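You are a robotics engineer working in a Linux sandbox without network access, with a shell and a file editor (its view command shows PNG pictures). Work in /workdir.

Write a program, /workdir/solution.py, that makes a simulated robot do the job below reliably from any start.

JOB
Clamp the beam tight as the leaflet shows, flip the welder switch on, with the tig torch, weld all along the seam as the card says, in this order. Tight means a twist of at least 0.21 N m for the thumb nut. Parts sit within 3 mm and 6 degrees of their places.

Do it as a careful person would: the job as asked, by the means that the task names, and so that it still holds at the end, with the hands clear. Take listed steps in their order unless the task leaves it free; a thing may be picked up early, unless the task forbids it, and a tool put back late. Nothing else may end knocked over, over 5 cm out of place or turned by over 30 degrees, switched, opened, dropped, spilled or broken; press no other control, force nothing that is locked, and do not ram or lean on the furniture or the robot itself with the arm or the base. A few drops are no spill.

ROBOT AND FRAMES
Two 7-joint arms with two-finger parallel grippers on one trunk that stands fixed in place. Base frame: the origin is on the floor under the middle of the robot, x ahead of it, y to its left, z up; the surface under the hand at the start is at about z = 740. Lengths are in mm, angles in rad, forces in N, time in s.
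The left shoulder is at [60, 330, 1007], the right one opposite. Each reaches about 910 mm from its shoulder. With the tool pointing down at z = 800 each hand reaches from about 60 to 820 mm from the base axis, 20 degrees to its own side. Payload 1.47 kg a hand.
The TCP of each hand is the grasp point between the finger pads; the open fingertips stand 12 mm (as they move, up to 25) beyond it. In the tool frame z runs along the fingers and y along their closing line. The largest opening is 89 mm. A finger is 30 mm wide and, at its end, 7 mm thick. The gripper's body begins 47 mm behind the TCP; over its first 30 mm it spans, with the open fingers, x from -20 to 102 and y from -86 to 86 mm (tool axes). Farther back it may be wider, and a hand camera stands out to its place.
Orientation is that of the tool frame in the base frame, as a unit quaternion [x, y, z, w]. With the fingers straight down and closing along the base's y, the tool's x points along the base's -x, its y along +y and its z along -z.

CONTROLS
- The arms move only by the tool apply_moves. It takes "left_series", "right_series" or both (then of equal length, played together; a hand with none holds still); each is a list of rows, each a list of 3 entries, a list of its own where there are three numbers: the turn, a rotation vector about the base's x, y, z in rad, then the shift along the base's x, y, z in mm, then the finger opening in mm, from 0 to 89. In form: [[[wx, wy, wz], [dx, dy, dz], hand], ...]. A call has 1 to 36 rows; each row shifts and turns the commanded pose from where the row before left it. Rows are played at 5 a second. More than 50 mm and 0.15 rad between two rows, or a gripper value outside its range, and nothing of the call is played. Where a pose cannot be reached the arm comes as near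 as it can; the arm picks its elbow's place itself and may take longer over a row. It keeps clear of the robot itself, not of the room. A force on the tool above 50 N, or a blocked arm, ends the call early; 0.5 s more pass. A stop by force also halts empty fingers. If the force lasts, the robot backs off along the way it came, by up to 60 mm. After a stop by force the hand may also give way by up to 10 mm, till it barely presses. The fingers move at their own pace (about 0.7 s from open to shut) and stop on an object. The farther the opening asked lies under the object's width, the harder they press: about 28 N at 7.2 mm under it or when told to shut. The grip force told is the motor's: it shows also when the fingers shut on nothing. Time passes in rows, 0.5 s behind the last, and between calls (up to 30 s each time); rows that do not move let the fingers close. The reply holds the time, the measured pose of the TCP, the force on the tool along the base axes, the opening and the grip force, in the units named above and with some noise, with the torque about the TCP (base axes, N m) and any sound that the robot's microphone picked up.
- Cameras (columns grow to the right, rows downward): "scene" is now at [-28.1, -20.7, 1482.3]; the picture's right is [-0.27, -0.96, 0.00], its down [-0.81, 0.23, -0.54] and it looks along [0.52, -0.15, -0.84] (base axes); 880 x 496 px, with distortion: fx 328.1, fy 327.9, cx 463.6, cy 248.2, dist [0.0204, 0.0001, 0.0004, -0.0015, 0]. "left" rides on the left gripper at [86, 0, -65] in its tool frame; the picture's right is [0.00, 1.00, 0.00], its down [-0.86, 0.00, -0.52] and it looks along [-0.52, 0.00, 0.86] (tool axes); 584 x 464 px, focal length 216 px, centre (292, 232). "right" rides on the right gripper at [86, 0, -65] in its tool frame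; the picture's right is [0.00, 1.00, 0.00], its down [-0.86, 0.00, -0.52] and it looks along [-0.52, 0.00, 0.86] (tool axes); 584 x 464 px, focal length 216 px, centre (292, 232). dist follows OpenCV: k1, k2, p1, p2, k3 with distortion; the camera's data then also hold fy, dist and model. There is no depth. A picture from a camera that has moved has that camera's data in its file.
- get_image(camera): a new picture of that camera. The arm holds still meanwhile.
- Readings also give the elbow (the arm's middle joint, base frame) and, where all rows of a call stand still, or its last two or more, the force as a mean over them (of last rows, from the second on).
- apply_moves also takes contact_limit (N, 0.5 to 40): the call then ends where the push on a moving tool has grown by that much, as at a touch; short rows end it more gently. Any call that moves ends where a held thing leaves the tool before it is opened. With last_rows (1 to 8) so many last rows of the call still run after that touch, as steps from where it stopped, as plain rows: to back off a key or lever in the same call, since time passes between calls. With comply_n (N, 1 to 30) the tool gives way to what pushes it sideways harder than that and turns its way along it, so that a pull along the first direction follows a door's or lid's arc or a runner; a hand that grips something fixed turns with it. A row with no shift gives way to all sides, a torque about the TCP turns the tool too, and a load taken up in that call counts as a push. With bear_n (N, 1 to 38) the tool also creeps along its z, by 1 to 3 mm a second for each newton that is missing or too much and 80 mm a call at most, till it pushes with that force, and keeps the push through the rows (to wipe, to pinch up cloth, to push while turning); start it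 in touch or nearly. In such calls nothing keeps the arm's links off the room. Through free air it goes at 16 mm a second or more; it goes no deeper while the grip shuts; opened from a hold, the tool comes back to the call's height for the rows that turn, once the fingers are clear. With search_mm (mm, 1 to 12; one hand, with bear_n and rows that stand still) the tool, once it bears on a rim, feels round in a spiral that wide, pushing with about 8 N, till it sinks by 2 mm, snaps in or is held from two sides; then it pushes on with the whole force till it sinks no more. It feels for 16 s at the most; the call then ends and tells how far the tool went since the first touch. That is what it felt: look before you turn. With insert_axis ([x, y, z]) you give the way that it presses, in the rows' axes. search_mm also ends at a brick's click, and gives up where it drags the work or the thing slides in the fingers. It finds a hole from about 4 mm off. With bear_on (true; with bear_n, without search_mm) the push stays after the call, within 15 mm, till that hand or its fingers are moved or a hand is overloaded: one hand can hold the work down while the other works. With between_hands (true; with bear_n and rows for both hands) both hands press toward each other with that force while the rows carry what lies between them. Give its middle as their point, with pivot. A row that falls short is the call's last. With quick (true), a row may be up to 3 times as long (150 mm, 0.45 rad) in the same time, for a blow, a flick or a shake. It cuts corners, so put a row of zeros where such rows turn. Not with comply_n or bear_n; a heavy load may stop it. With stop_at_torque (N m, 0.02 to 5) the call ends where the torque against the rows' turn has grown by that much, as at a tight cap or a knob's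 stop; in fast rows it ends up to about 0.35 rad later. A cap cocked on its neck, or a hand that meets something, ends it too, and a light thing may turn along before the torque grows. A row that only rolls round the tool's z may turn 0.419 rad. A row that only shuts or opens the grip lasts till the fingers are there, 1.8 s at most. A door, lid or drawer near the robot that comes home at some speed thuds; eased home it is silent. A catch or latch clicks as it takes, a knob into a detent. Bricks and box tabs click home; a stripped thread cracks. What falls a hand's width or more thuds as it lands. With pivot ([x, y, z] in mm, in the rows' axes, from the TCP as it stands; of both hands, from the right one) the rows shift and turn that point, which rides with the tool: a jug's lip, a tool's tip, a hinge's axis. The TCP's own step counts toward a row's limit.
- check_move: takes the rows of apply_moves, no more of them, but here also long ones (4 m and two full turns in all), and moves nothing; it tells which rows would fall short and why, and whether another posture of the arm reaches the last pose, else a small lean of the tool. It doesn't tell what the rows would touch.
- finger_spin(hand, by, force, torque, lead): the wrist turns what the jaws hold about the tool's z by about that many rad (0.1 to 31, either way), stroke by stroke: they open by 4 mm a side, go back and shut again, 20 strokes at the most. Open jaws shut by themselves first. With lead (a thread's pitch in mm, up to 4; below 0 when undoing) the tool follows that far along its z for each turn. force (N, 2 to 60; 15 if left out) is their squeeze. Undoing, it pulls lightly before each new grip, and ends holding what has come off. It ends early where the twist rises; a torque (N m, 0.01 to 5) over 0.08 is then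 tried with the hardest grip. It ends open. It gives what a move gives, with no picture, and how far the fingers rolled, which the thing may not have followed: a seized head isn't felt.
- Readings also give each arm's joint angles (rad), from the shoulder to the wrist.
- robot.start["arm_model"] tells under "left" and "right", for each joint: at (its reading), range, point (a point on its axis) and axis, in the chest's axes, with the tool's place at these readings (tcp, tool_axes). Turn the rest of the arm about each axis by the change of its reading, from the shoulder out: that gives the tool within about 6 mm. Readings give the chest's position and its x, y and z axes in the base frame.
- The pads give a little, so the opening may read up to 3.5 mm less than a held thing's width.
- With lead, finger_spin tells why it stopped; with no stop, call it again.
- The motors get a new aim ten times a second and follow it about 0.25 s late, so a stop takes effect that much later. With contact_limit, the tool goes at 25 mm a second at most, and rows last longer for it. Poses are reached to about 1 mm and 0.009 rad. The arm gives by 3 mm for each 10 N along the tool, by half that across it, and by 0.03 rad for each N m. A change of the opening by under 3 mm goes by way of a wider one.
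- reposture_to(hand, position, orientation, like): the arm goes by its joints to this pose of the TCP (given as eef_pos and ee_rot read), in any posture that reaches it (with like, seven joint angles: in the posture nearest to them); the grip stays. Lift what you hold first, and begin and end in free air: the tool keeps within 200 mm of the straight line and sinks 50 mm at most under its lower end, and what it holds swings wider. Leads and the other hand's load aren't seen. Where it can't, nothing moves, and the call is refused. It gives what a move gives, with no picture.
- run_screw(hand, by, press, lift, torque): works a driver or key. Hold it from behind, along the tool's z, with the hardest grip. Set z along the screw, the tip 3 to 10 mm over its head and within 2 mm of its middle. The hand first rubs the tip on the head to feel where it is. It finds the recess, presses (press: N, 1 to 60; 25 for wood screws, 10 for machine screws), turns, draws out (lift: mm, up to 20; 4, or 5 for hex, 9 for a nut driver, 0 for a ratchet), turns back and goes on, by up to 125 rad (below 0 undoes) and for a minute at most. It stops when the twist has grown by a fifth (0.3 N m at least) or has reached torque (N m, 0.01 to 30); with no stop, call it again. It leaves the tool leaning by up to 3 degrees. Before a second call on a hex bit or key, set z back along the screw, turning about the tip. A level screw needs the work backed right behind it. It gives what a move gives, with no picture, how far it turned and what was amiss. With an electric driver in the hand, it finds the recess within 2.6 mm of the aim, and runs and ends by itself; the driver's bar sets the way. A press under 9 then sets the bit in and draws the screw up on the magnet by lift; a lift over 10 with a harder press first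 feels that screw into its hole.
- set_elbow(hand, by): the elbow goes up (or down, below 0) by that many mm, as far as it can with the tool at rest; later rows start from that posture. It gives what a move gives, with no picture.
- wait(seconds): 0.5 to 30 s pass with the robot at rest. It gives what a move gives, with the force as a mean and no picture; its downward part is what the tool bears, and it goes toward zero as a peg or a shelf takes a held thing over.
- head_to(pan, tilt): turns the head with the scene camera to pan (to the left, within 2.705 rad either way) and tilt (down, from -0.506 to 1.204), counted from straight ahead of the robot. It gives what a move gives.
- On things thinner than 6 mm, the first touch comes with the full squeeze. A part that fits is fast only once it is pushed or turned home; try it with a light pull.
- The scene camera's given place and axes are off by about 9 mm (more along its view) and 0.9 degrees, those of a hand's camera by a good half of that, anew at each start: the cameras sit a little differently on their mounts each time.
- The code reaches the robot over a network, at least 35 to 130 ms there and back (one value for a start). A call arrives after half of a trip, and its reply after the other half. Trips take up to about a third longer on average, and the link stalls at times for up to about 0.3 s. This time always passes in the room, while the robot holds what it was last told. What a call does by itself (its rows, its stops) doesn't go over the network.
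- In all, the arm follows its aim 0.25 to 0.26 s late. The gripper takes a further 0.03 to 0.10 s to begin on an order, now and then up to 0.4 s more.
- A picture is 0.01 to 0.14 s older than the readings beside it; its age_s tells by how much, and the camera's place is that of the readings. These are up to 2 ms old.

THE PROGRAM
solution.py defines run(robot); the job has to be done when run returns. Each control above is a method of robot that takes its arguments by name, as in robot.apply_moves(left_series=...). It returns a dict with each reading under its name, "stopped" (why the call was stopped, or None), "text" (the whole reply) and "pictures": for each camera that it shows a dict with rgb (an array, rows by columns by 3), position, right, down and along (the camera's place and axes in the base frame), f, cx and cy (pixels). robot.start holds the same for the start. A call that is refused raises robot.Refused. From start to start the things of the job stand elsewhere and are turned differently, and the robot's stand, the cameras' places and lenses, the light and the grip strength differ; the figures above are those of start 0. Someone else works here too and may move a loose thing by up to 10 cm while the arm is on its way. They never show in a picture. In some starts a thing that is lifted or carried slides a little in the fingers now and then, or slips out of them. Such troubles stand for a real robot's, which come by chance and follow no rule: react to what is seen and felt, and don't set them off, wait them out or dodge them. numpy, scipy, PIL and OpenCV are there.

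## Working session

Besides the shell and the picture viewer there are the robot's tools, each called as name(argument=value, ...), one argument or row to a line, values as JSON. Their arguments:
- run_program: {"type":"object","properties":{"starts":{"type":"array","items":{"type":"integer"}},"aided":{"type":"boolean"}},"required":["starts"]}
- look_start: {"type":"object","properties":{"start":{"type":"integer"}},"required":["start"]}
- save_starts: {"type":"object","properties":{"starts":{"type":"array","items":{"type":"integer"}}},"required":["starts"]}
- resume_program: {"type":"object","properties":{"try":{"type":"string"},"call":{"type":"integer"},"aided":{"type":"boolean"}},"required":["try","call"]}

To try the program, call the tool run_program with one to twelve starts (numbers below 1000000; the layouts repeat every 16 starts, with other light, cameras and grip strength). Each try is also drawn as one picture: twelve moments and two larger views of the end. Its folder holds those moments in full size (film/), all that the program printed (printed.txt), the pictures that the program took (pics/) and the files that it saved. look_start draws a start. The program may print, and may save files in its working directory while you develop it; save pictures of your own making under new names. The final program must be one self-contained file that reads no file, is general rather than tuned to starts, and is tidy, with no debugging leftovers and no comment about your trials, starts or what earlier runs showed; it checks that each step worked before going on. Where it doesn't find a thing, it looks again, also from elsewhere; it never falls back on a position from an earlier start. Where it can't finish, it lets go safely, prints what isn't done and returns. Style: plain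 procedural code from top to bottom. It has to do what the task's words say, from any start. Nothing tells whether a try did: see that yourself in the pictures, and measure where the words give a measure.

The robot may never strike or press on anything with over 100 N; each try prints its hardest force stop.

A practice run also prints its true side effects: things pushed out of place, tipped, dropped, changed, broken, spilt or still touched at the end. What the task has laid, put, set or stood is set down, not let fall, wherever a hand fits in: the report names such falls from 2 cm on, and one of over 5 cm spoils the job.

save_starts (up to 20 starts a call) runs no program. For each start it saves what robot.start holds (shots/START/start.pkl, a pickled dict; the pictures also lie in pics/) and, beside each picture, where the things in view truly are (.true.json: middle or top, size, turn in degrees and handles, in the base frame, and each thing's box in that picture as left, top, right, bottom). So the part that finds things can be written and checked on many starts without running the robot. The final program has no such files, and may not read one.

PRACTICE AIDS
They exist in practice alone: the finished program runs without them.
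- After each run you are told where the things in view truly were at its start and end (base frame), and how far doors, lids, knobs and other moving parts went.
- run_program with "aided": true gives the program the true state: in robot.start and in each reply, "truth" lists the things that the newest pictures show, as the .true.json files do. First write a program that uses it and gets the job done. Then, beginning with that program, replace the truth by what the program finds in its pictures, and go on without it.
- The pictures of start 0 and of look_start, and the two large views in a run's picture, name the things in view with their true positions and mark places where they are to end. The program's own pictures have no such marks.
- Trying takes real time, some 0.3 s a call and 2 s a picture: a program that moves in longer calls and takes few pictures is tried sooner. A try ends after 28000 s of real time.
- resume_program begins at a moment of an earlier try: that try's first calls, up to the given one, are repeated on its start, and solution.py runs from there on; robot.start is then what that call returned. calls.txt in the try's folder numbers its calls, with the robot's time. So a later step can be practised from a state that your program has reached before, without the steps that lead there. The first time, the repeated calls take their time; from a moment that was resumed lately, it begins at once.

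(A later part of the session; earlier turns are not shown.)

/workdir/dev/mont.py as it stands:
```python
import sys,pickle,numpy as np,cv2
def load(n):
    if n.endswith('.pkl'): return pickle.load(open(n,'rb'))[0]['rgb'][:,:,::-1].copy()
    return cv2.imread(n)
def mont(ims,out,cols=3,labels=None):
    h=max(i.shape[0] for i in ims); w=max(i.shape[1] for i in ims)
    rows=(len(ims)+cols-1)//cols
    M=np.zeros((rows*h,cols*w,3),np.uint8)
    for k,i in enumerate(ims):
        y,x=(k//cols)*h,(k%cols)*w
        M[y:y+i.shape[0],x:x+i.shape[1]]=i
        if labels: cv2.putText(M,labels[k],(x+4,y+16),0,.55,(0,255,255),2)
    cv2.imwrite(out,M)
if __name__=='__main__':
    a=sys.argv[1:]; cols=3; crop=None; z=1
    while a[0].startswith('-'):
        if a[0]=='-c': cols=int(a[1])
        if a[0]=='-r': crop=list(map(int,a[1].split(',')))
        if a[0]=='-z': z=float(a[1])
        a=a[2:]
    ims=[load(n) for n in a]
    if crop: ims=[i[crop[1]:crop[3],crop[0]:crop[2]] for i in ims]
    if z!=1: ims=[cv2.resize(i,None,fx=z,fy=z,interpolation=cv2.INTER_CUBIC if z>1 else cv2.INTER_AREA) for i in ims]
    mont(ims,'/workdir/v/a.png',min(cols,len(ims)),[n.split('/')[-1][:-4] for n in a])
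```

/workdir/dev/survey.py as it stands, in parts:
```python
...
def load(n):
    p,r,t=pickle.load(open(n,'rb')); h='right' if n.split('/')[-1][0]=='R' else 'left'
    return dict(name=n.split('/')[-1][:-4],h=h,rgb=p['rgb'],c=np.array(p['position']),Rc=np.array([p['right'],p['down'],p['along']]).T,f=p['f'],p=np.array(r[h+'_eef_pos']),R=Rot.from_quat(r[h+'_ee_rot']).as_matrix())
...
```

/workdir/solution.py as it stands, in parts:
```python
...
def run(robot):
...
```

```bash
cd /workdir && grep -n 'nut' runs/004_start6/solution.py | cut -c1-260; tail -22 runs/004_start6/solution.py | cut -c1-260; grep -n '' runs/004_start6/printed.txt | tail -48 | cut -c1-230
```

```text
133:        pick('thumb nut',xy,pi/2,4,29,f'nu{i}',85)
135:        go(h,p+20*U,R); go(h,p+5*U,R); fine(h,p+5*U,R); snap(h,f'Lnu{i}_over'); tr('thumb nut',p)
136:        play(h,[[[0,0,0],[0,0,-1],0]]*18,contact_limit=4); ft(h); tr('thumb nut',p)
138:            play(h,[[[0,0,0],[0,0,0],0]]*5,bear_n=8,search_mm=4); ft(h); tr('thumb nut',p)
141:            print('SPIN',r['time'],pos(h),r['stopped'],extra(r),joints(h),r[h+'_grip_width']); tr('thumb nut',p); snap(h,f'Lnu{i}_spun')
142:        go(h,p+70*U,None); snap(h,f'Lnu{i}_done'); tr('thumb nut',p)
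        grip(h,32,1); go(h,p+70*U,R); snap(h,f'Ltu{i}_done'); tr('long box tube',p)
    go(h,J+[0,0,200],tool(pi),g=89); snap(h,'Ltubes')
    for i,(xy,a,s) in enumerate([((538,294),-39+90,1),((368,301),137+90,-1)]):
        yaw=near(np.radians(a),pi); off=s*5*np.array([np.cos(yaw),np.sin(yaw)])
        pick('clamp strap',xy+off,yaw,3,24,f'st{i}',85)
        p=J+[s*37,0,37+3+ext(24)]; R=tool(pi)
        go(h,p+48*U,R); go(h,p+33*U,R); fine(h,p+33*U,R); snap(h,f'Lst{i}_over'); tr('clamp strap',p)
        play(h,[[[0,0,0],[0,0,-2],0]]*18,contact_limit=4); ft(h); tr('clamp strap',p)
        if pos(h)[2]>p[2]+20:
            play(h,[[[0,0,0],[0,0,0],0]]*5,bear_n=8,search_mm=4); ft(h); tr('clamp strap',p)
        grip(h,34,1); go(h,p+70*U,R); snap(h,f'Lst{i}_done'); tr('clamp strap',p)
    for i,(xy,s) in enumerate([((443,377),1),((344,365),-1)]):
        pick('thumb nut',xy,pi/2,4,29,f'nu{i}',85)
        p=J+[s*42,0,65+4+ext(29)]; R=tool(pi)
        go(h,p+20*U,R); go(h,p+5*U,R); fine(h,p+5*U,R); snap(h,f'Lnu{i}_over'); tr('thumb nut',p)
        play(h,[[[0,0,0],[0,0,-1],0]]*18,contact_limit=4); ft(h); tr('thumb nut',p)
        if pos(h)[2]>p[2]-1:
            play(h,[[[0,0,0],[0,0,0],0]]*5,bear_n=8,search_mm=4); ft(h); tr('thumb nut',p)
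        for k in range(1):
            r=robot.finger_spin(hand=h,by=12.5,lead=1.25,torque=.3); S['r']=r; sync(h); S['g'][h]=r[h+'_grip_width']
            print('SPIN',r['time'],pos(h),r['stopped'],extra(r),joints(h),r[h+'_grip_width']); tr('thumb nut',p); snap(h,f'Lnu{i}_spun')
        go(h,p+70*U,None); snap(h,f'Lnu{i}_done'); tr('thumb nut',p)
120:  fine 3 [-0.2  0.  -0.2] [-0.    -0.002  0.002]
121:  TRUTH {'name': 'clamp strap', 'centre': [423.0, -20.0, 817.0], 'yaw': 90.0, 'tilt': 0, 'foot_top_z': [810.0, 824.0]}
122:   TEXT stopped in row 18 (left hand): the force on the tool changed by as much as was asked; the commanded pose now lies on the row's line, as far along as the tool got ["stopped in row 18 (left hand): the force on the tool c
123:  F [0.1, -0.1, -0.2] T [-0.02, -0.04, -0.01] w 24.1 [428.  -20.1 805. ] []
124:  TRUTH {'name': 'clamp strap', 'centre': [423.0, -20.0, 784.0], 'yaw': 90.0, 'tilt': 0, 'foot_top_z': [777.0, 791.0]}
125:grip 34 -> 34.3 0.1 F [-0.2, 0.0, -0.1] T [0.01, 0.02, -0.04] p [427.8 -19.9 804.9] t 175.3
126:go left [428.  -20.  874.9] err [-1.4  0.9  0. ] [-0.002  0.     0.   ] t 176.3 F [0.2, -0.9, 0.1] w 34.3 q [ 0.45  0.24  0.32  2.04 -0.1   0.88  0.83]
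127:  TRUTH {'name': 'clamp strap', 'centre': [423.0, -20.0, 784.0], 'yaw': 90.0, 'tilt': 0, 'foot_top_z': [777.0, 791.0]}
128:rep left [443.  377.  878.7] err [ 0.  -0.1  0.3] [-0.    -0.003  0.001] t 180.1 like [-0.12 -0.15  0.    2.48  0.    0.81 -1.69] got [-0.07 -0.15 -0.05  2.48 -0.01  0.81 -1.68] []
129:go left [443.  377.  813.7] err [ 0.4 -0.1 -0.4] [ 0.001 -0.001  0.001] t 181.1 F [1.4, -0.3, -0.8] w 53.2 q [-0.06  0.   -0.06  2.54 -0.    0.59 -1.69]
130:go left [443.  377.  768.7] err [ 0.1  0.2 -0.4] [ 0.001 -0.001  0.001] t 182.4 F [-0.6, 0.8, 0.3] w 53.2 q [-0.07  0.14 -0.05  2.56  0.02  0.44 -1.7 ]
131:  fine 0 [ 0.1  0.2 -0.4] [-0.001  0.001 -0.001]
132:  F [0.0, -0.3, -0.4] T [0.02, 0.0, 0.0] w 53.2 [443.  377.2 768.5] []
133:grip 0 -> 28.1 28.1 F [-0.9, 0.4, -0.2] T [0.02, -0.03, 0.0] p [443.  377.2 768.4] t 184.7
134:go left [443.  377.  853.7] err [-0.2 -0.1 -0.9] [ 0.001 -0.001  0.001] t 186.3 F [0.3, 0.1, 0.0] w 28.1 q [-0.07 -0.1  -0.06  2.51 -0.01  0.72 -1.68]
135:  F [-0.3, -0.3, -0.4] T [0.01, -0.02, -0.01] w 28.1 [442.9 376.8 852.7] []
136:  TRUTH {'name': 'thumb nut', 'centre': [443.0, 377.0, 833.0], 'yaw': 74.0, 'tilt': 2, 'foot_top_z': [824.0, 842.0]}
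137:go left [507.  -20.  853.7] err [-0.1 -1.5 -0.3] [-0.002 -0.    -0.004] t 190.5 F [0.5, -0.4, -0.4] w 28.1 q [ 0.43  0.46  0.27  1.78 -0.15  0.92  0.76]
138:go left [507.  -20.  838.7] err [-0.2 -1.   0.5] [-0.    -0.002  0.   ] t 191.3 F [0.7, -0.6, 0.2] w 28.1 q [ 0.44  0.48  0.26  1.79 -0.16  0.88  0.77]
139:  fine 3 [-0.4  0.6  0.2] [ 0.  0. -0.]
140:  TRUTH {'name': 'thumb nut', 'centre': [506.0, -19.0, 819.0], 'yaw': 164.0, 'tilt': 1, 'foot_top_z': [810.0, 828.0]}
141:   TEXT stopped in row 15 (left hand): the force on the tool changed by as much as was asked; the commanded pose now lies on the row's line, as far along as the tool got ["stopped in row 15 (left hand): the force on the tool c
142:  F [0.3, 0.3, -0.3] T [-0.02, 0.02, -0.03] w 27.4 [507.  -19.6 826.7] []
143:  TRUTH {'name': 'thumb nut', 'centre': [507.0, -20.0, 807.0], 'yaw': 164.0, 'tilt': 0, 'foot_top_z': [798.0, 815.0]}
144:SPIN 239.7 [507.  -19.8 825. ] None ['fingers rolled: 12.497', 'strokes: 5'] [ 0.061  0.621  0.714  1.777 -0.503  0.942 -2.084] 42.1
145:  TRUTH {'name': 'thumb nut', 'centre': [507.0, -20.0, 804.0], 'yaw': 169.0, 'tilt': 0, 'foot_top_z': [796.0, 813.0]}
146:go left [507.  -20.  903.7] err [-0.3  0.7 -0.5] [-0.004  0.006 -0.002] t 240.8 F [-0.3, 0.2, 0.6] w 42.1 q [ 0.02  0.51  0.78  1.7  -0.4   1.1  -2.15]
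147:  TRUTH {'name': 'thumb nut', 'centre': [507.0, -20.0, 804.0], 'yaw': 169.0, 'tilt': 0, 'foot_top_z': [796.0, 813.0]}
148:rep left [344.  365.  878.7] err [0.3 0.3 0.5] [-0.001 -0.004  0.003] t 242.9 like [-0.12 -0.53  0.    2.8   0.    0.87 -1.69] got [-0.13 -0.53  0.01  2.8   0.01  0.87 -1.7 ] []
149:go left [344.  365.  813.7] err [ 0.6 -1.1  0.2] [-0.    -0.003  0.001] t 243.9 F [0.6, 0.0, 0.1] w 52.9 q [-0.12 -0.33  0.    2.88  0.    0.59 -1.69]
150:go left [344.  365.  768.7] err [ 0.1 -0.4  0.1] [-0.    -0.003  0.001] t 245.2 F [1.0, -0.1, -1.2] w 52.9 q [-0.12 -0.14 -0.    2.9   0.    0.38 -1.69]
151:  fine 0 [ 0.1 -0.4  0.1] [ 0.     0.003 -0.001]
152:  F [-0.7, 0.0, 0.2] T [0.0, 0.0, -0.01] w 52.9 [344.1 364.8 768.9] []
153:grip 0 -> 28.0 28.0 F [0.2, 0.1, -0.1] T [0.0, 0.0, -0.01] p [344.1 364.8 768.8] t 247.3
154:go left [344.  365.  853.7] err [-0.2 -0.1  0.1] [-0.001 -0.001  0.001] t 249.0 F [-0.5, 0.4, -0.7] w 28.0 q [-0.11 -0.47 -0.01  2.84 -0.    0.77 -1.69]
155:  F [-0.8, 0.4, 0.3] T [-0.01, 0.02, -0.02] w 28.0 [343.9 364.9 853.5] []
156:  TRUTH {'name': 'thumb nut', 'centre': [344.0, 365.0, 833.0], 'yaw': -80.0, 'tilt': 0, 'foot_top_z': [825.0, 842.0]}
157:go left [423.  -20.  853.7] err [ 0.4  0.4 -0.3] [-0.006 -0.    -0.002] t 253.2 F [-0.1, 0.5, 0.3] w 28.0 q [ 0.15  0.31  0.64  2.06 -0.25  0.84  0.94]
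158:go left [423.  -20.  838.7] err [ 0.5 -0.2  0.8] [-0.006 -0.    -0.002] t 254.1 F [-0.4, -0.4, 0.7] w 28.0 q [ 0.17  0.34  0.63  2.07 -0.27  0.8   0.96]
159:  fine 3 [ 0.3 -0.3 -1.4] [-0.004  0.     0.002]
160:  TRUTH {'name': 'thumb nut', 'centre': [423.0, -20.0, 817.0], 'yaw': 10.0, 'tilt': 0, 'foot_top_z': [809.0, 826.0]}
161:   TEXT stopped in row 9 (left hand): the force on the tool changed by as much as was asked; the commanded pose now lies on the row's line, as far along as the tool got ["stopped in row 9 (left hand): the force on the tool cha
162:  F [0.5, 1.3, -0.4] T [-0.02, 0.03, 0.01] w 28.0 [423.5 -20.4 832.2] []
163:  TRUTH {'name': 'thumb nut', 'centre': [424.0, -20.0, 812.0], 'yaw': 10.0, 'tilt': 0, 'foot_top_z': [803.0, 821.0]}
164:SPIN 300.8 [423.  -19.8 829.9] None ['fingers rolled: 12.497', 'strokes: 5'] [-0.079  0.456  0.901  2.073 -0.497  0.824 -1.963] 42.2
165:  TRUTH {'name': 'thumb nut', 'centre': [423.0, -20.0, 805.0], 'yaw': 18.0, 'tilt': 0, 'foot_top_z': [797.0, 814.0]}
166:go left [423.  -20.  903.7] err [-0.7  0.  -0.1] [-0.002  0.002  0.002] t 301.9 F [0.6, -0.2, -0.2] w 42.2 q [-0.18  0.31  1.02  2.01 -0.33  0.98 -2.07]
167:  TRUTH {'name': 'thumb nut', 'centre': [423.0, -20.0, 805.0], 'yaw': 18.0, 'tilt': 0, 'foot_top_z': [797.0, 814.0]}
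```

```bash
cd /workdir && ls runs/005_start6/*.pkl runs/006_start6/*.pkl | tr '\n' ' '; python3 dev/mont.py -c 3 runs/005_start6/R{sw0,sw1,t0,t1,t2}.pkl runs/006_start6/{Rw0,Lw1,Lw2}.pkl runs/003_start6/R03.pkl
```

```text
runs/005_start6/Ltight0.pkl runs/005_start6/Ltight1.pkl runs/005_start6/Rsw0.pkl runs/005_start6/Rsw1.pkl runs/005_start6/Rt0.pkl runs/005_start6/Rt1.pkl runs/005_start6/Rt2.pkl runs/005_start6/sc.pkl runs/006_start6/Lb0.pkl runs/006_start6/Lb1.pkl runs/006_start6/Lb2.pkl runs/006_start6/Lw0.pkl runs/006_start6/Lw1.pkl runs/006_start6/Lw2.pkl runs/006_start6/Rw0.pkl runs/006_start6/sc.pkl 
```

View /workdir/v/a.png

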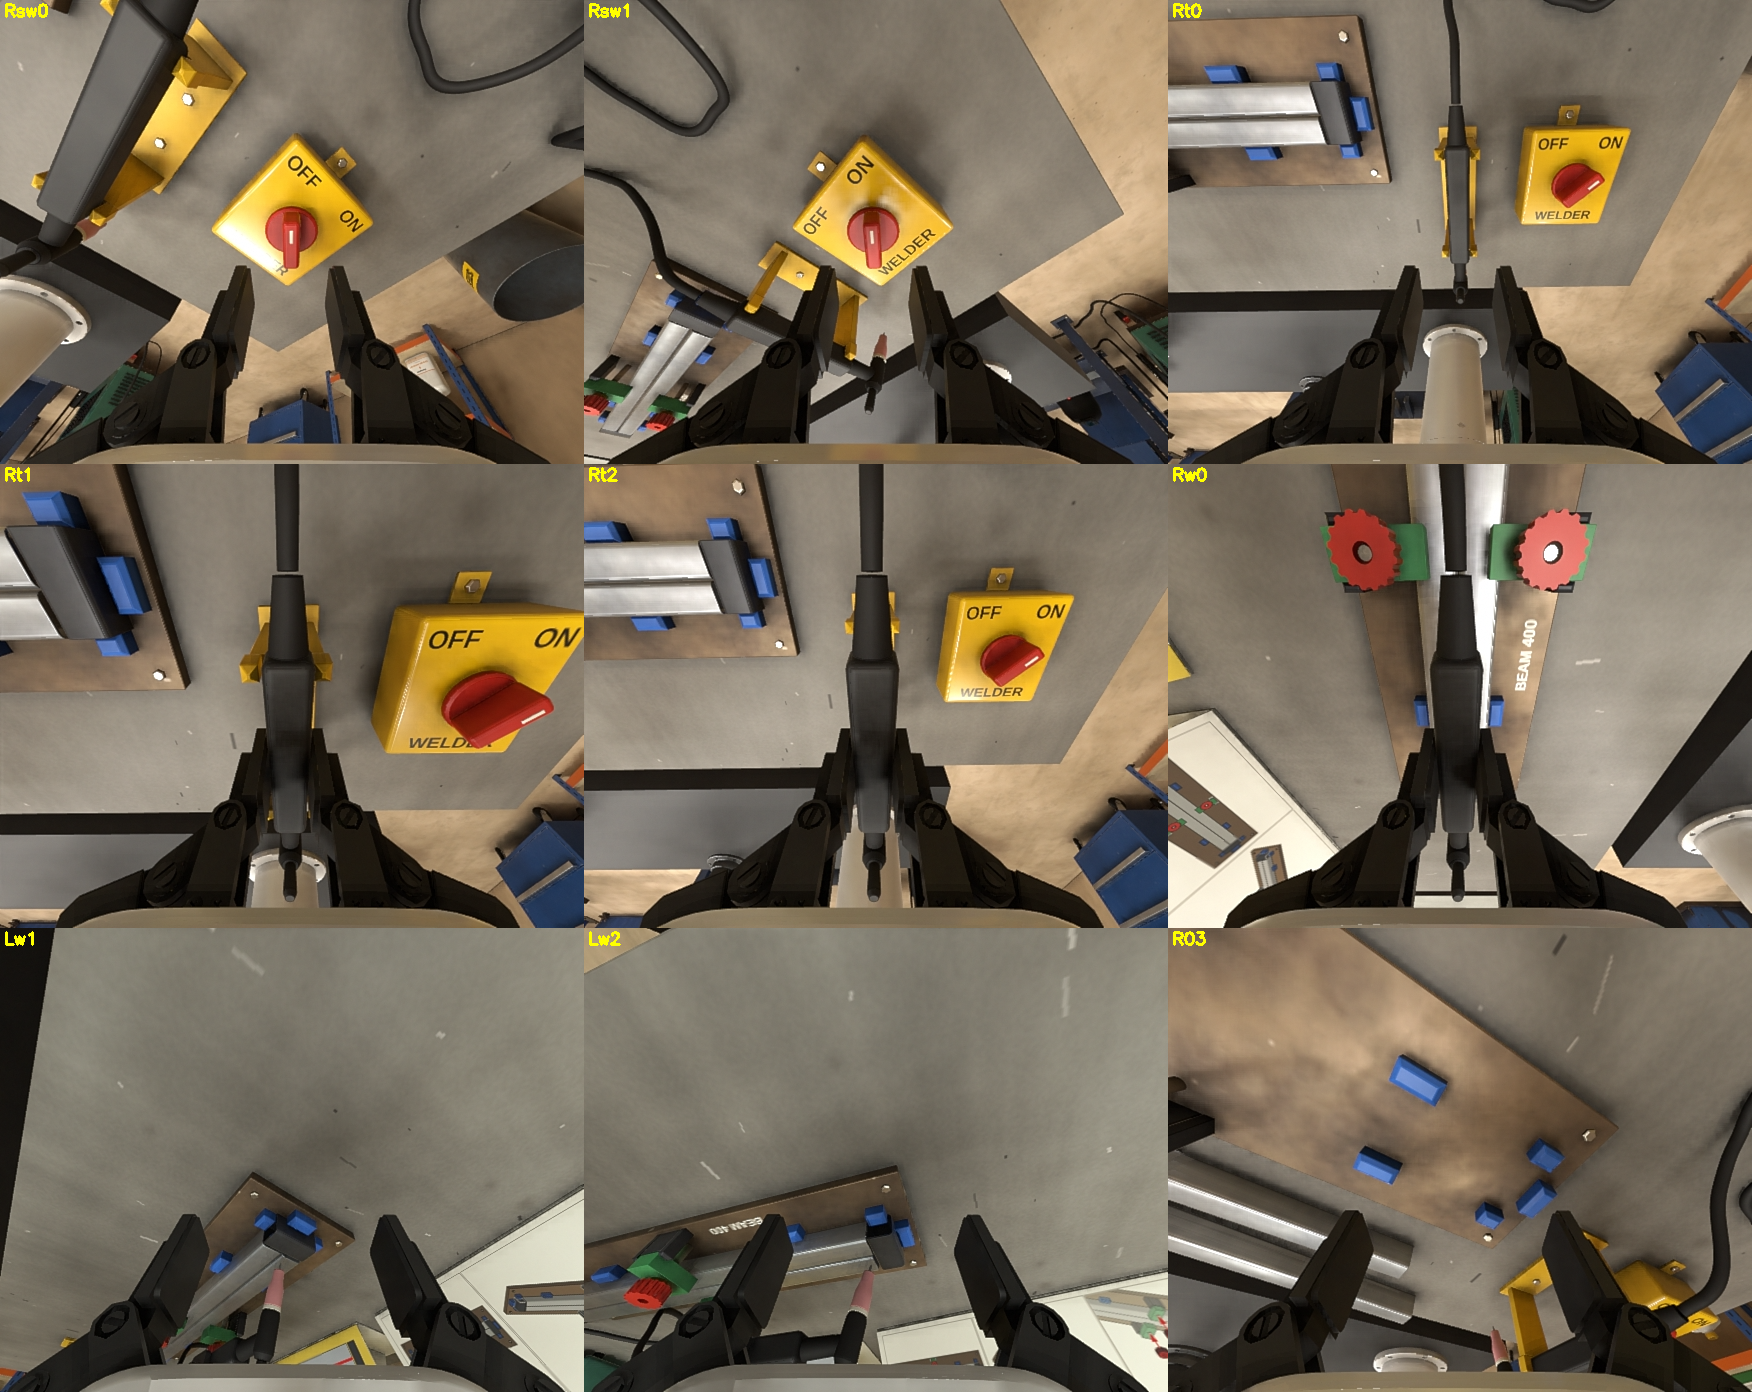

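```bash
mkdir -p /workdir/src && cd /workdir/src && cat > 01_head.py <<'E'
"""Clamp the beam in its jig, switch the welder on and TIG-weld the seam.

Lengths are in mm and angles in rad; a pose is a 4 x 4 matrix. The jig's frame has its
origin on the bench under the jig's middle, y along the beam to the left and z up.
A part's frame has its origin in the part's middle, x along its length and z up.
"""
import itertools
import math
from types import SimpleNamespace

import cv2
import numpy as np
from scipy.ndimage import gaussian_filter1d, map_coordinates, maximum_filter1d, uniform_filter1d
from scipy.optimize import least_squares
from scipy.spatial.transform import Rotation

HANDS = ("left", "right")
OTHER = {"left": "right", "right": "left"}
SIDE = {"left": 1, "right": -1}
UP = np.array([0.0, 0.0, 1.0])
FINGERS_DOWN = np.diag([-1.0, 1.0, -1.0, 1.0])
WIDE_OPEN = 89.0
CAMERA_ON_TOOL = np.array([[0, -0.856, -0.517, 86], [1, 0, 0, 0], [0, -0.517, 0.856, -65], [0, 0, 0, 1]])
BENCH_HEIGHT = 740.0

# The jig: heights, and its blue locators as (x, y, half length in x, half length in y).
PLATE_TOP = 12.0
BEAM_TOP = 37.0
STRAP_TOP = 51.0
THREAD_START = 58.0
STUD_TOP = 65.0
STUD_X = 42.0
THREAD_PITCH = 1.25
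LOCATORS = ([(x, y, 7.1, 14.1) for x in (-32.57, 32.57) for y in (-120, 120)]
            + [(x, y, 7.1, 9.1) for x in (-32.57, 32.57) for y in (-212.8, 212.8)]
            + [(0, y, 14.1, 7.05) for y in (-232.95, 232.95)])

# The parts: size, colour, and how far the fingertips reach down from the top.
SIZE = {"run-off piece": (50, 25, 25), "tube": (400, 25, 25), "strap": (50, 24, 14), "nut": (29, 29, 17)}
COLOUR = {"run-off piece": "dark", "strap": "green", "nut": "red"}
GRIP_DEPTH = {"run-off piece": 10.5, "tube": 11.5, "strap": 11.0, "nut": 13.0}

# What is known of the robot and the bench; run() fills it in.
S = SimpleNamespace()
E
cat > 02_geom.py <<'E'
# ---------------------------------------------------------------- geometry

def pose(place=(0, 0, 0), turn=(0, 0, 0)):
    result = np.eye(4)
    result[:3, :3] = cv2.Rodrigues(np.array(turn, float))[0]
    result[:3, 3] = place
    return result


def inverse(frame):
    return np.linalg.inv(frame)


def length(vectors):
    return np.linalg.norm(vectors, axis=-1)


def mapped(frame, points):
    return np.asarray(points, float) @ frame[:3, :3].T + frame[:3, 3]


def shifted(frame, by):
    return pose(by) @ frame


def turned(frame, turn, about):
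    return pose(about, turn) @ pose(-about) @ frame


def step_between(start, end):
    """The shift and the turn, in the base's axes, that lead from one pose to another."""
    return end[:3, 3] - start[:3, 3], Rotation.from_matrix(end[:3, :3] @ start[:3, :3].T).as_rotvec()


def stepped(frame, shift, turn):
    return shifted(turned(frame, turn, frame[:3, 3]), shift)


def yaw_of(frame):
    return math.atan2(frame[1, 0], frame[0, 0])


def wrapped(angle, period=2 * math.pi):
    return (angle + period / 2) % period - period / 2


def on_jig(x, y, z, yaw=0.0):
    return S.jig @ pose((x, y, z), yaw * UP)


def in_jig(frame):
    """The place of a pose in the jig's frame."""
    return mapped(inverse(S.jig), frame[:3, 3])


def corners(size):
    return np.array(list(itertools.product((-0.5, 0.5), repeat=3))) * size


def ring(radius, z, count=24):
    angles = np.arange(count) * 2 * math.pi / count
    return np.c_[radius * np.cos(angles), radius * np.sin(angles), np.full(count, z)]


def filled_box(frame, size, spacing=9.0):
    """Points all through a box."""
    axes = [np.linspace(-side / 2, side / 2, math.ceil(side / spacing) + 1) for side in size]
    return mapped(frame, np.stack(np.meshgrid(*axes), -1).reshape(-1, 3))
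E
cat > 03_robot.py <<'E'
# ---------------------------------------------------------------- readings and simple moves

def command(name, **arguments):
    S.now = getattr(S.robot, name)(**arguments)
    return S.now


def tool_reading(hand):
    return pose(S.now[hand + "_eef_pos"], Rotation.from_quat(S.now[hand + "_ee_rot"]).as_rotvec())


def tool(hand):
    """The tool's pose, brought into line with the place last given for its camera."""
    return stepped(tool_reading(hand), *S.bias[hand])


def width(hand):
    return S.now[hand + "_grip_width"]


def joints(hand):
    return np.array(S.now[hand + "_joint angles"], float)


def force(hand):
    return np.array(S.now[hand + "_wrist_force"], float)


def finger_length(opening):
    """How far the fingertips stand beyond the TCP: the links swing forward as they close."""
    return 12 + 55 * (math.sqrt(1 - ((opening / 2 - 9) / 55) ** 2) - math.cos(0.70))


def row(shift, turn, opening):
    return [[float(v) for v in turn], [float(v) for v in shift], float(opening)]


def fell_short():
    return "out of reach" in S.now["text"]


def play(hand, poses, step=45.0, turn_step=0.14, **options):
    """Move the tool through the poses. True if it came all the way."""
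    rows, ends, at = [], [], S.aim[hand]
    for goal in poses:
        shift, turn = step_between(at, goal)
        count = max(1, math.ceil(length(shift) / step), math.ceil(length(turn) / turn_step))
        rows += [row(shift / count, turn / count, S.opening[hand])] * count
        at = goal
    for first in range(0, len(rows), 36):
        command("apply_moves", **{hand + "_series": rows[first:first + 36]}, **options)
        if S.now["stopped"] or fell_short():
            S.aim[hand] = tool(hand)
            return False
    shift, turn = step_between(at, tool(hand))
    S.aim[hand] = stepped(at, 0.3 * shift, 0.3 * turn)
    return True


def feel(hand, shift, limit, speed=8.0):
    """Go straight on till the force has grown by the limit. True if something was touched."""
    start, direction = S.aim[hand], shift / length(shift)
    if play(hand, [shifted(start, shift)], step=speed / 5, contact_limit=limit):
        return False
    S.aim[hand] = shifted(start, direction * (direction @ (tool(hand)[:3, 3] - start[:3, 3])))
    return bool(S.now["stopped"])


def grip(hand, opening):
    S.opening[hand] = opening
    command("apply_moves", **{hand + "_series": [row(0 * UP, 0 * UP, opening)]})
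E
cat > 04_plan.py <<'E'
# ---------------------------------------------------------------- reach and clearance

def shoulder(hand):
    return np.array(S.arm[hand]["point"][0]) + S.chest


def bearing(hand, places):
    away = np.asarray(places) - shoulder(hand)
    return np.arctan2(away[..., 1], away[..., 0])


def arm_chain(hand, angles):
    """For rows of joint angles: the tool's poses, and a point and the axis of each joint."""
    arm = S.arm[hand]
    link = np.tile(pose(S.chest), (len(angles), 1, 1))
    points, axes = [], []
    for joint in range(7):
        point, axis = np.array(arm["point"][joint]), np.array(arm["axis"][joint])
        points.append(link[:, :3, :3] @ point + link[:, :3, 3])
        axes.append(link[:, :3, :3] @ axis)
        swing = np.tile(np.eye(4), (len(angles), 1, 1))
        swing[:, :3, :3] = Rotation.from_rotvec(np.outer(angles[:, joint] - arm["at"][joint], axis)).as_matrix()
        swing[:, :3, 3] = point - swing[:, :3, :3] @ point
        link = link @ swing
    at_rest = pose(arm["tcp"])
    at_rest[:3, :3] = np.array(arm["tool_axes"]).T
    return link @ at_rest, np.stack(points, 1), np.stack(axes, 1)


def postures(hand, goals):
    """Elbow-up joint angles for each pose, and a cost that is infinite where they don't reach it."""
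    goals = np.array(goals).reshape(-1, 4, 4)
    angles = np.tile([0, 0, 0, 1.4, 0, 1.4, 0.0], (len(goals), 1))
    angles[:, 0] = S.arm[hand]["axis"][0][2] * bearing(hand, goals[:, :3, 3] - 247 * goals[:, :3, 2])
    free = [0, 1, 3, 4, 5]
    for _ in range(22):
        reached, points, axes = arm_chain(hand, angles)
        error = np.c_[(goals - reached)[:, :3, 3] / 300, (goals - reached)[:, :3, 2]]
        slopes = np.concatenate([np.cross(axes, reached[:, None, :3, 3] - points) / 300,
                                 np.cross(axes, reached[:, None, :3, 2])], 2)[:, free]
        change = np.linalg.solve(slopes @ slopes.transpose(0, 2, 1) + 1e-3 * np.eye(5), slopes @ error[..., None])
        angles[:, free] += change[..., 0] / np.maximum(1, np.abs(change).max(1) / 0.35)
    twist = (np.cross(reached[:, :3, 0], goals[:, :3, 0]) * axes[:, 6]).sum(1)
    angles[:, 6] = np.arctan2(twist, (reached[:, :3, 0] * goals[:, :3, 0]).sum(1))
    stretch = length(points[:, 5] - points[:, 0])
    limits = np.array(S.arm[hand]["range"])
    good = ((length(error) < 3e-3) & (stretch < 641) & (stretch > 185) & (angles[:, 5] > 0.2)
            & (np.abs(angles[:, 6]) < 2.8) & (angles > limits[:, 0] + 0.06).all(1) & (angles < limits[:, 1] - 0.06).all(1))
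    excess = np.c_[(stretch - 600) / 25, (260 - stretch) / 50, (np.abs(angles[:, 6]) - 2.2) / 0.5,
                   (np.abs(angles[:, 4]) - 0.7) / 0.6, (0.55 - angles[:, 5]) / 0.25]
    return angles, np.where(good, (np.maximum(excess, 0) ** 2).sum(1), np.inf)
E
cd /workdir; python3 - <<'E'
import pickle,numpy as np
src=''.join(open(f'src/{n}.py').read()+'\n\n' for n in('01_head','02_geom','03_robot','04_plan'))
exec(src)
np.set_printoptions(precision=2,suppress=True,linewidth=200)
st=pickle.load(open('shots/6/start.pkl','rb')); S.arm=st['arm_model']; S.chest=np.array(st['chest position'])
for h in HANDS:
    print(h,S.arm[h]['at'],np.array(S.arm[h]['range']).T)
    for q in ([0,0,0,1.4,0,1.4,0],[0,0,0,2.4,0,1.4,0],[0,.5,0,1.4,0,1.4,0]):
        T,P,A=arm_chain(h,np.array([q],float)); print(q,T[0,:3,3],T[0,:3,2],T[0,:3,0],P[0,5],P[0,3])
    G=[pose(shoulder(h)*[1,1,0]+[r,0,775],np.pi*UP)@FINGERS_DOWN for r in(200,250,290,350,450,600,680,700,715,730)]
    q,c=postures(h,G); print(np.c_[q,c])
E
```

```text
left [0.67823, -0.28484, -0.04363, 1.97484, -0.01222, 1.45124, -2.50333] [[-3.05 -2.02 -3.05 -0.05 -3.05 -1.66 -3.05]
 [ 3.05  2.06  3.05  3.16  3.05  3.11  3.05]]
[0, 0, 0, 1.4, 0, 1.4, 0] [ 591.12  329.95 1227.52] [ 0.33  0.   -0.94] [0.94 0.   0.33] [ 436.86  329.86 1434.62] [ 112.51  329.84 1300.06]
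[0, 0, 0, 2.4, 0, 1.4, 0] [310.07 329.97 858.13] [-0.61  0.   -0.79] [ 0.79  0.   -0.61] [ 400.99  329.87 1099.84] [ 112.51  329.84 1300.06]
[0, 0.5, 0, 1.4, 0, 1.4, 0] [631.78 329.95 945.9 ] [-0.16  0.   -0.99] [ 0.99  0.   -0.16] [ 595.69  329.86 1201.61] [ 246.54  329.85 1239.02]
[[ 0.   -0.56  0.    3.19  0.    0.51  0.     inf]
 [ 0.   -0.3   0.    3.02  0.    0.42  0.     inf]
 [ 0.   -0.16  0.    2.89  0.    0.41 -0.    1.13]
 [ 0.    0.02  0.    2.68  0.    0.44 -0.    0.2 ]
 [ 0.    0.28  0.    2.32  0.    0.54 -0.    0.  ]
 [ 0.    0.67  0.    1.66  0.    0.8   0.    0.  ]
 [ 0.    0.96  0.    1.15  0.    1.03  0.    0.03]
 [ 0.    1.07  0.    0.95  0.    1.12  0.    0.93]
 [ 0.    1.18  0.    0.75  0.    1.21  0.    2.45]
 [ 0.    1.43  0.    0.3   0.    1.41  0.     inf]]
right [1.3261, -0.8046, -0.67823, 2.05059, -0.47735, 1.74934, -2.41711] [[-3.05 -2.02 -3.05 -0.05 -3.05 -1.66 -3.05]
 [ 3.05  2.06  3.05  3.16  3.05  3.11  3.05]]
[0, 0, 0, 1.4, 0, 1.4, 0] [ 591.16 -330.17 1227.61] [ 0.34 -0.   -0.94] [ 0.94 -0.    0.34] [ 436.83 -330.15 1434.67] [ 112.55 -330.14 1300.07]
[0, 0, 0, 2.4, 0, 1.4, 0] [ 310.15 -330.11  858.18] [-0.61  0.   -0.79] [ 0.79 -0.   -0.61] [ 401.02 -330.15 1099.92] [ 112.55 -330.14 1300.07]
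[0, 0.5, 0, 1.4, 0, 1.4, 0] [ 631.85 -330.17  945.96] [-0.16 -0.   -0.99] [ 0.99 -0.   -0.16] [ 595.69 -330.15 1201.67] [ 246.58 -330.14 1239.01]
[[-0.   -0.56  0.    3.19 -0.    0.51 -0.     inf]
 [-0.   -0.3   0.    3.02 -0.    0.42 -0.     inf]
 [ 0.   -0.16  0.    2.89 -0.    0.41 -0.    1.14]
 [ 0.    0.02  0.    2.68 -0.    0.44 -0.    0.2 ]
 [ 0.    0.28  0.    2.32  0.    0.54 -0.    0.  ]
 [ 0.    0.67  0.    1.67  0.    0.8  -0.    0.  ]
 [ 0.    0.96  0.    1.15  0.    1.03 -0.    0.03]
 [ 0.    1.07  0.    0.95  0.    1.12 -0.    0.93]
 [ 0.    1.18  0.    0.75  0.    1.21 -0.    2.45]
 [-0.    1.43  0.    0.3   0.    1.41 -0.     inf]]
```

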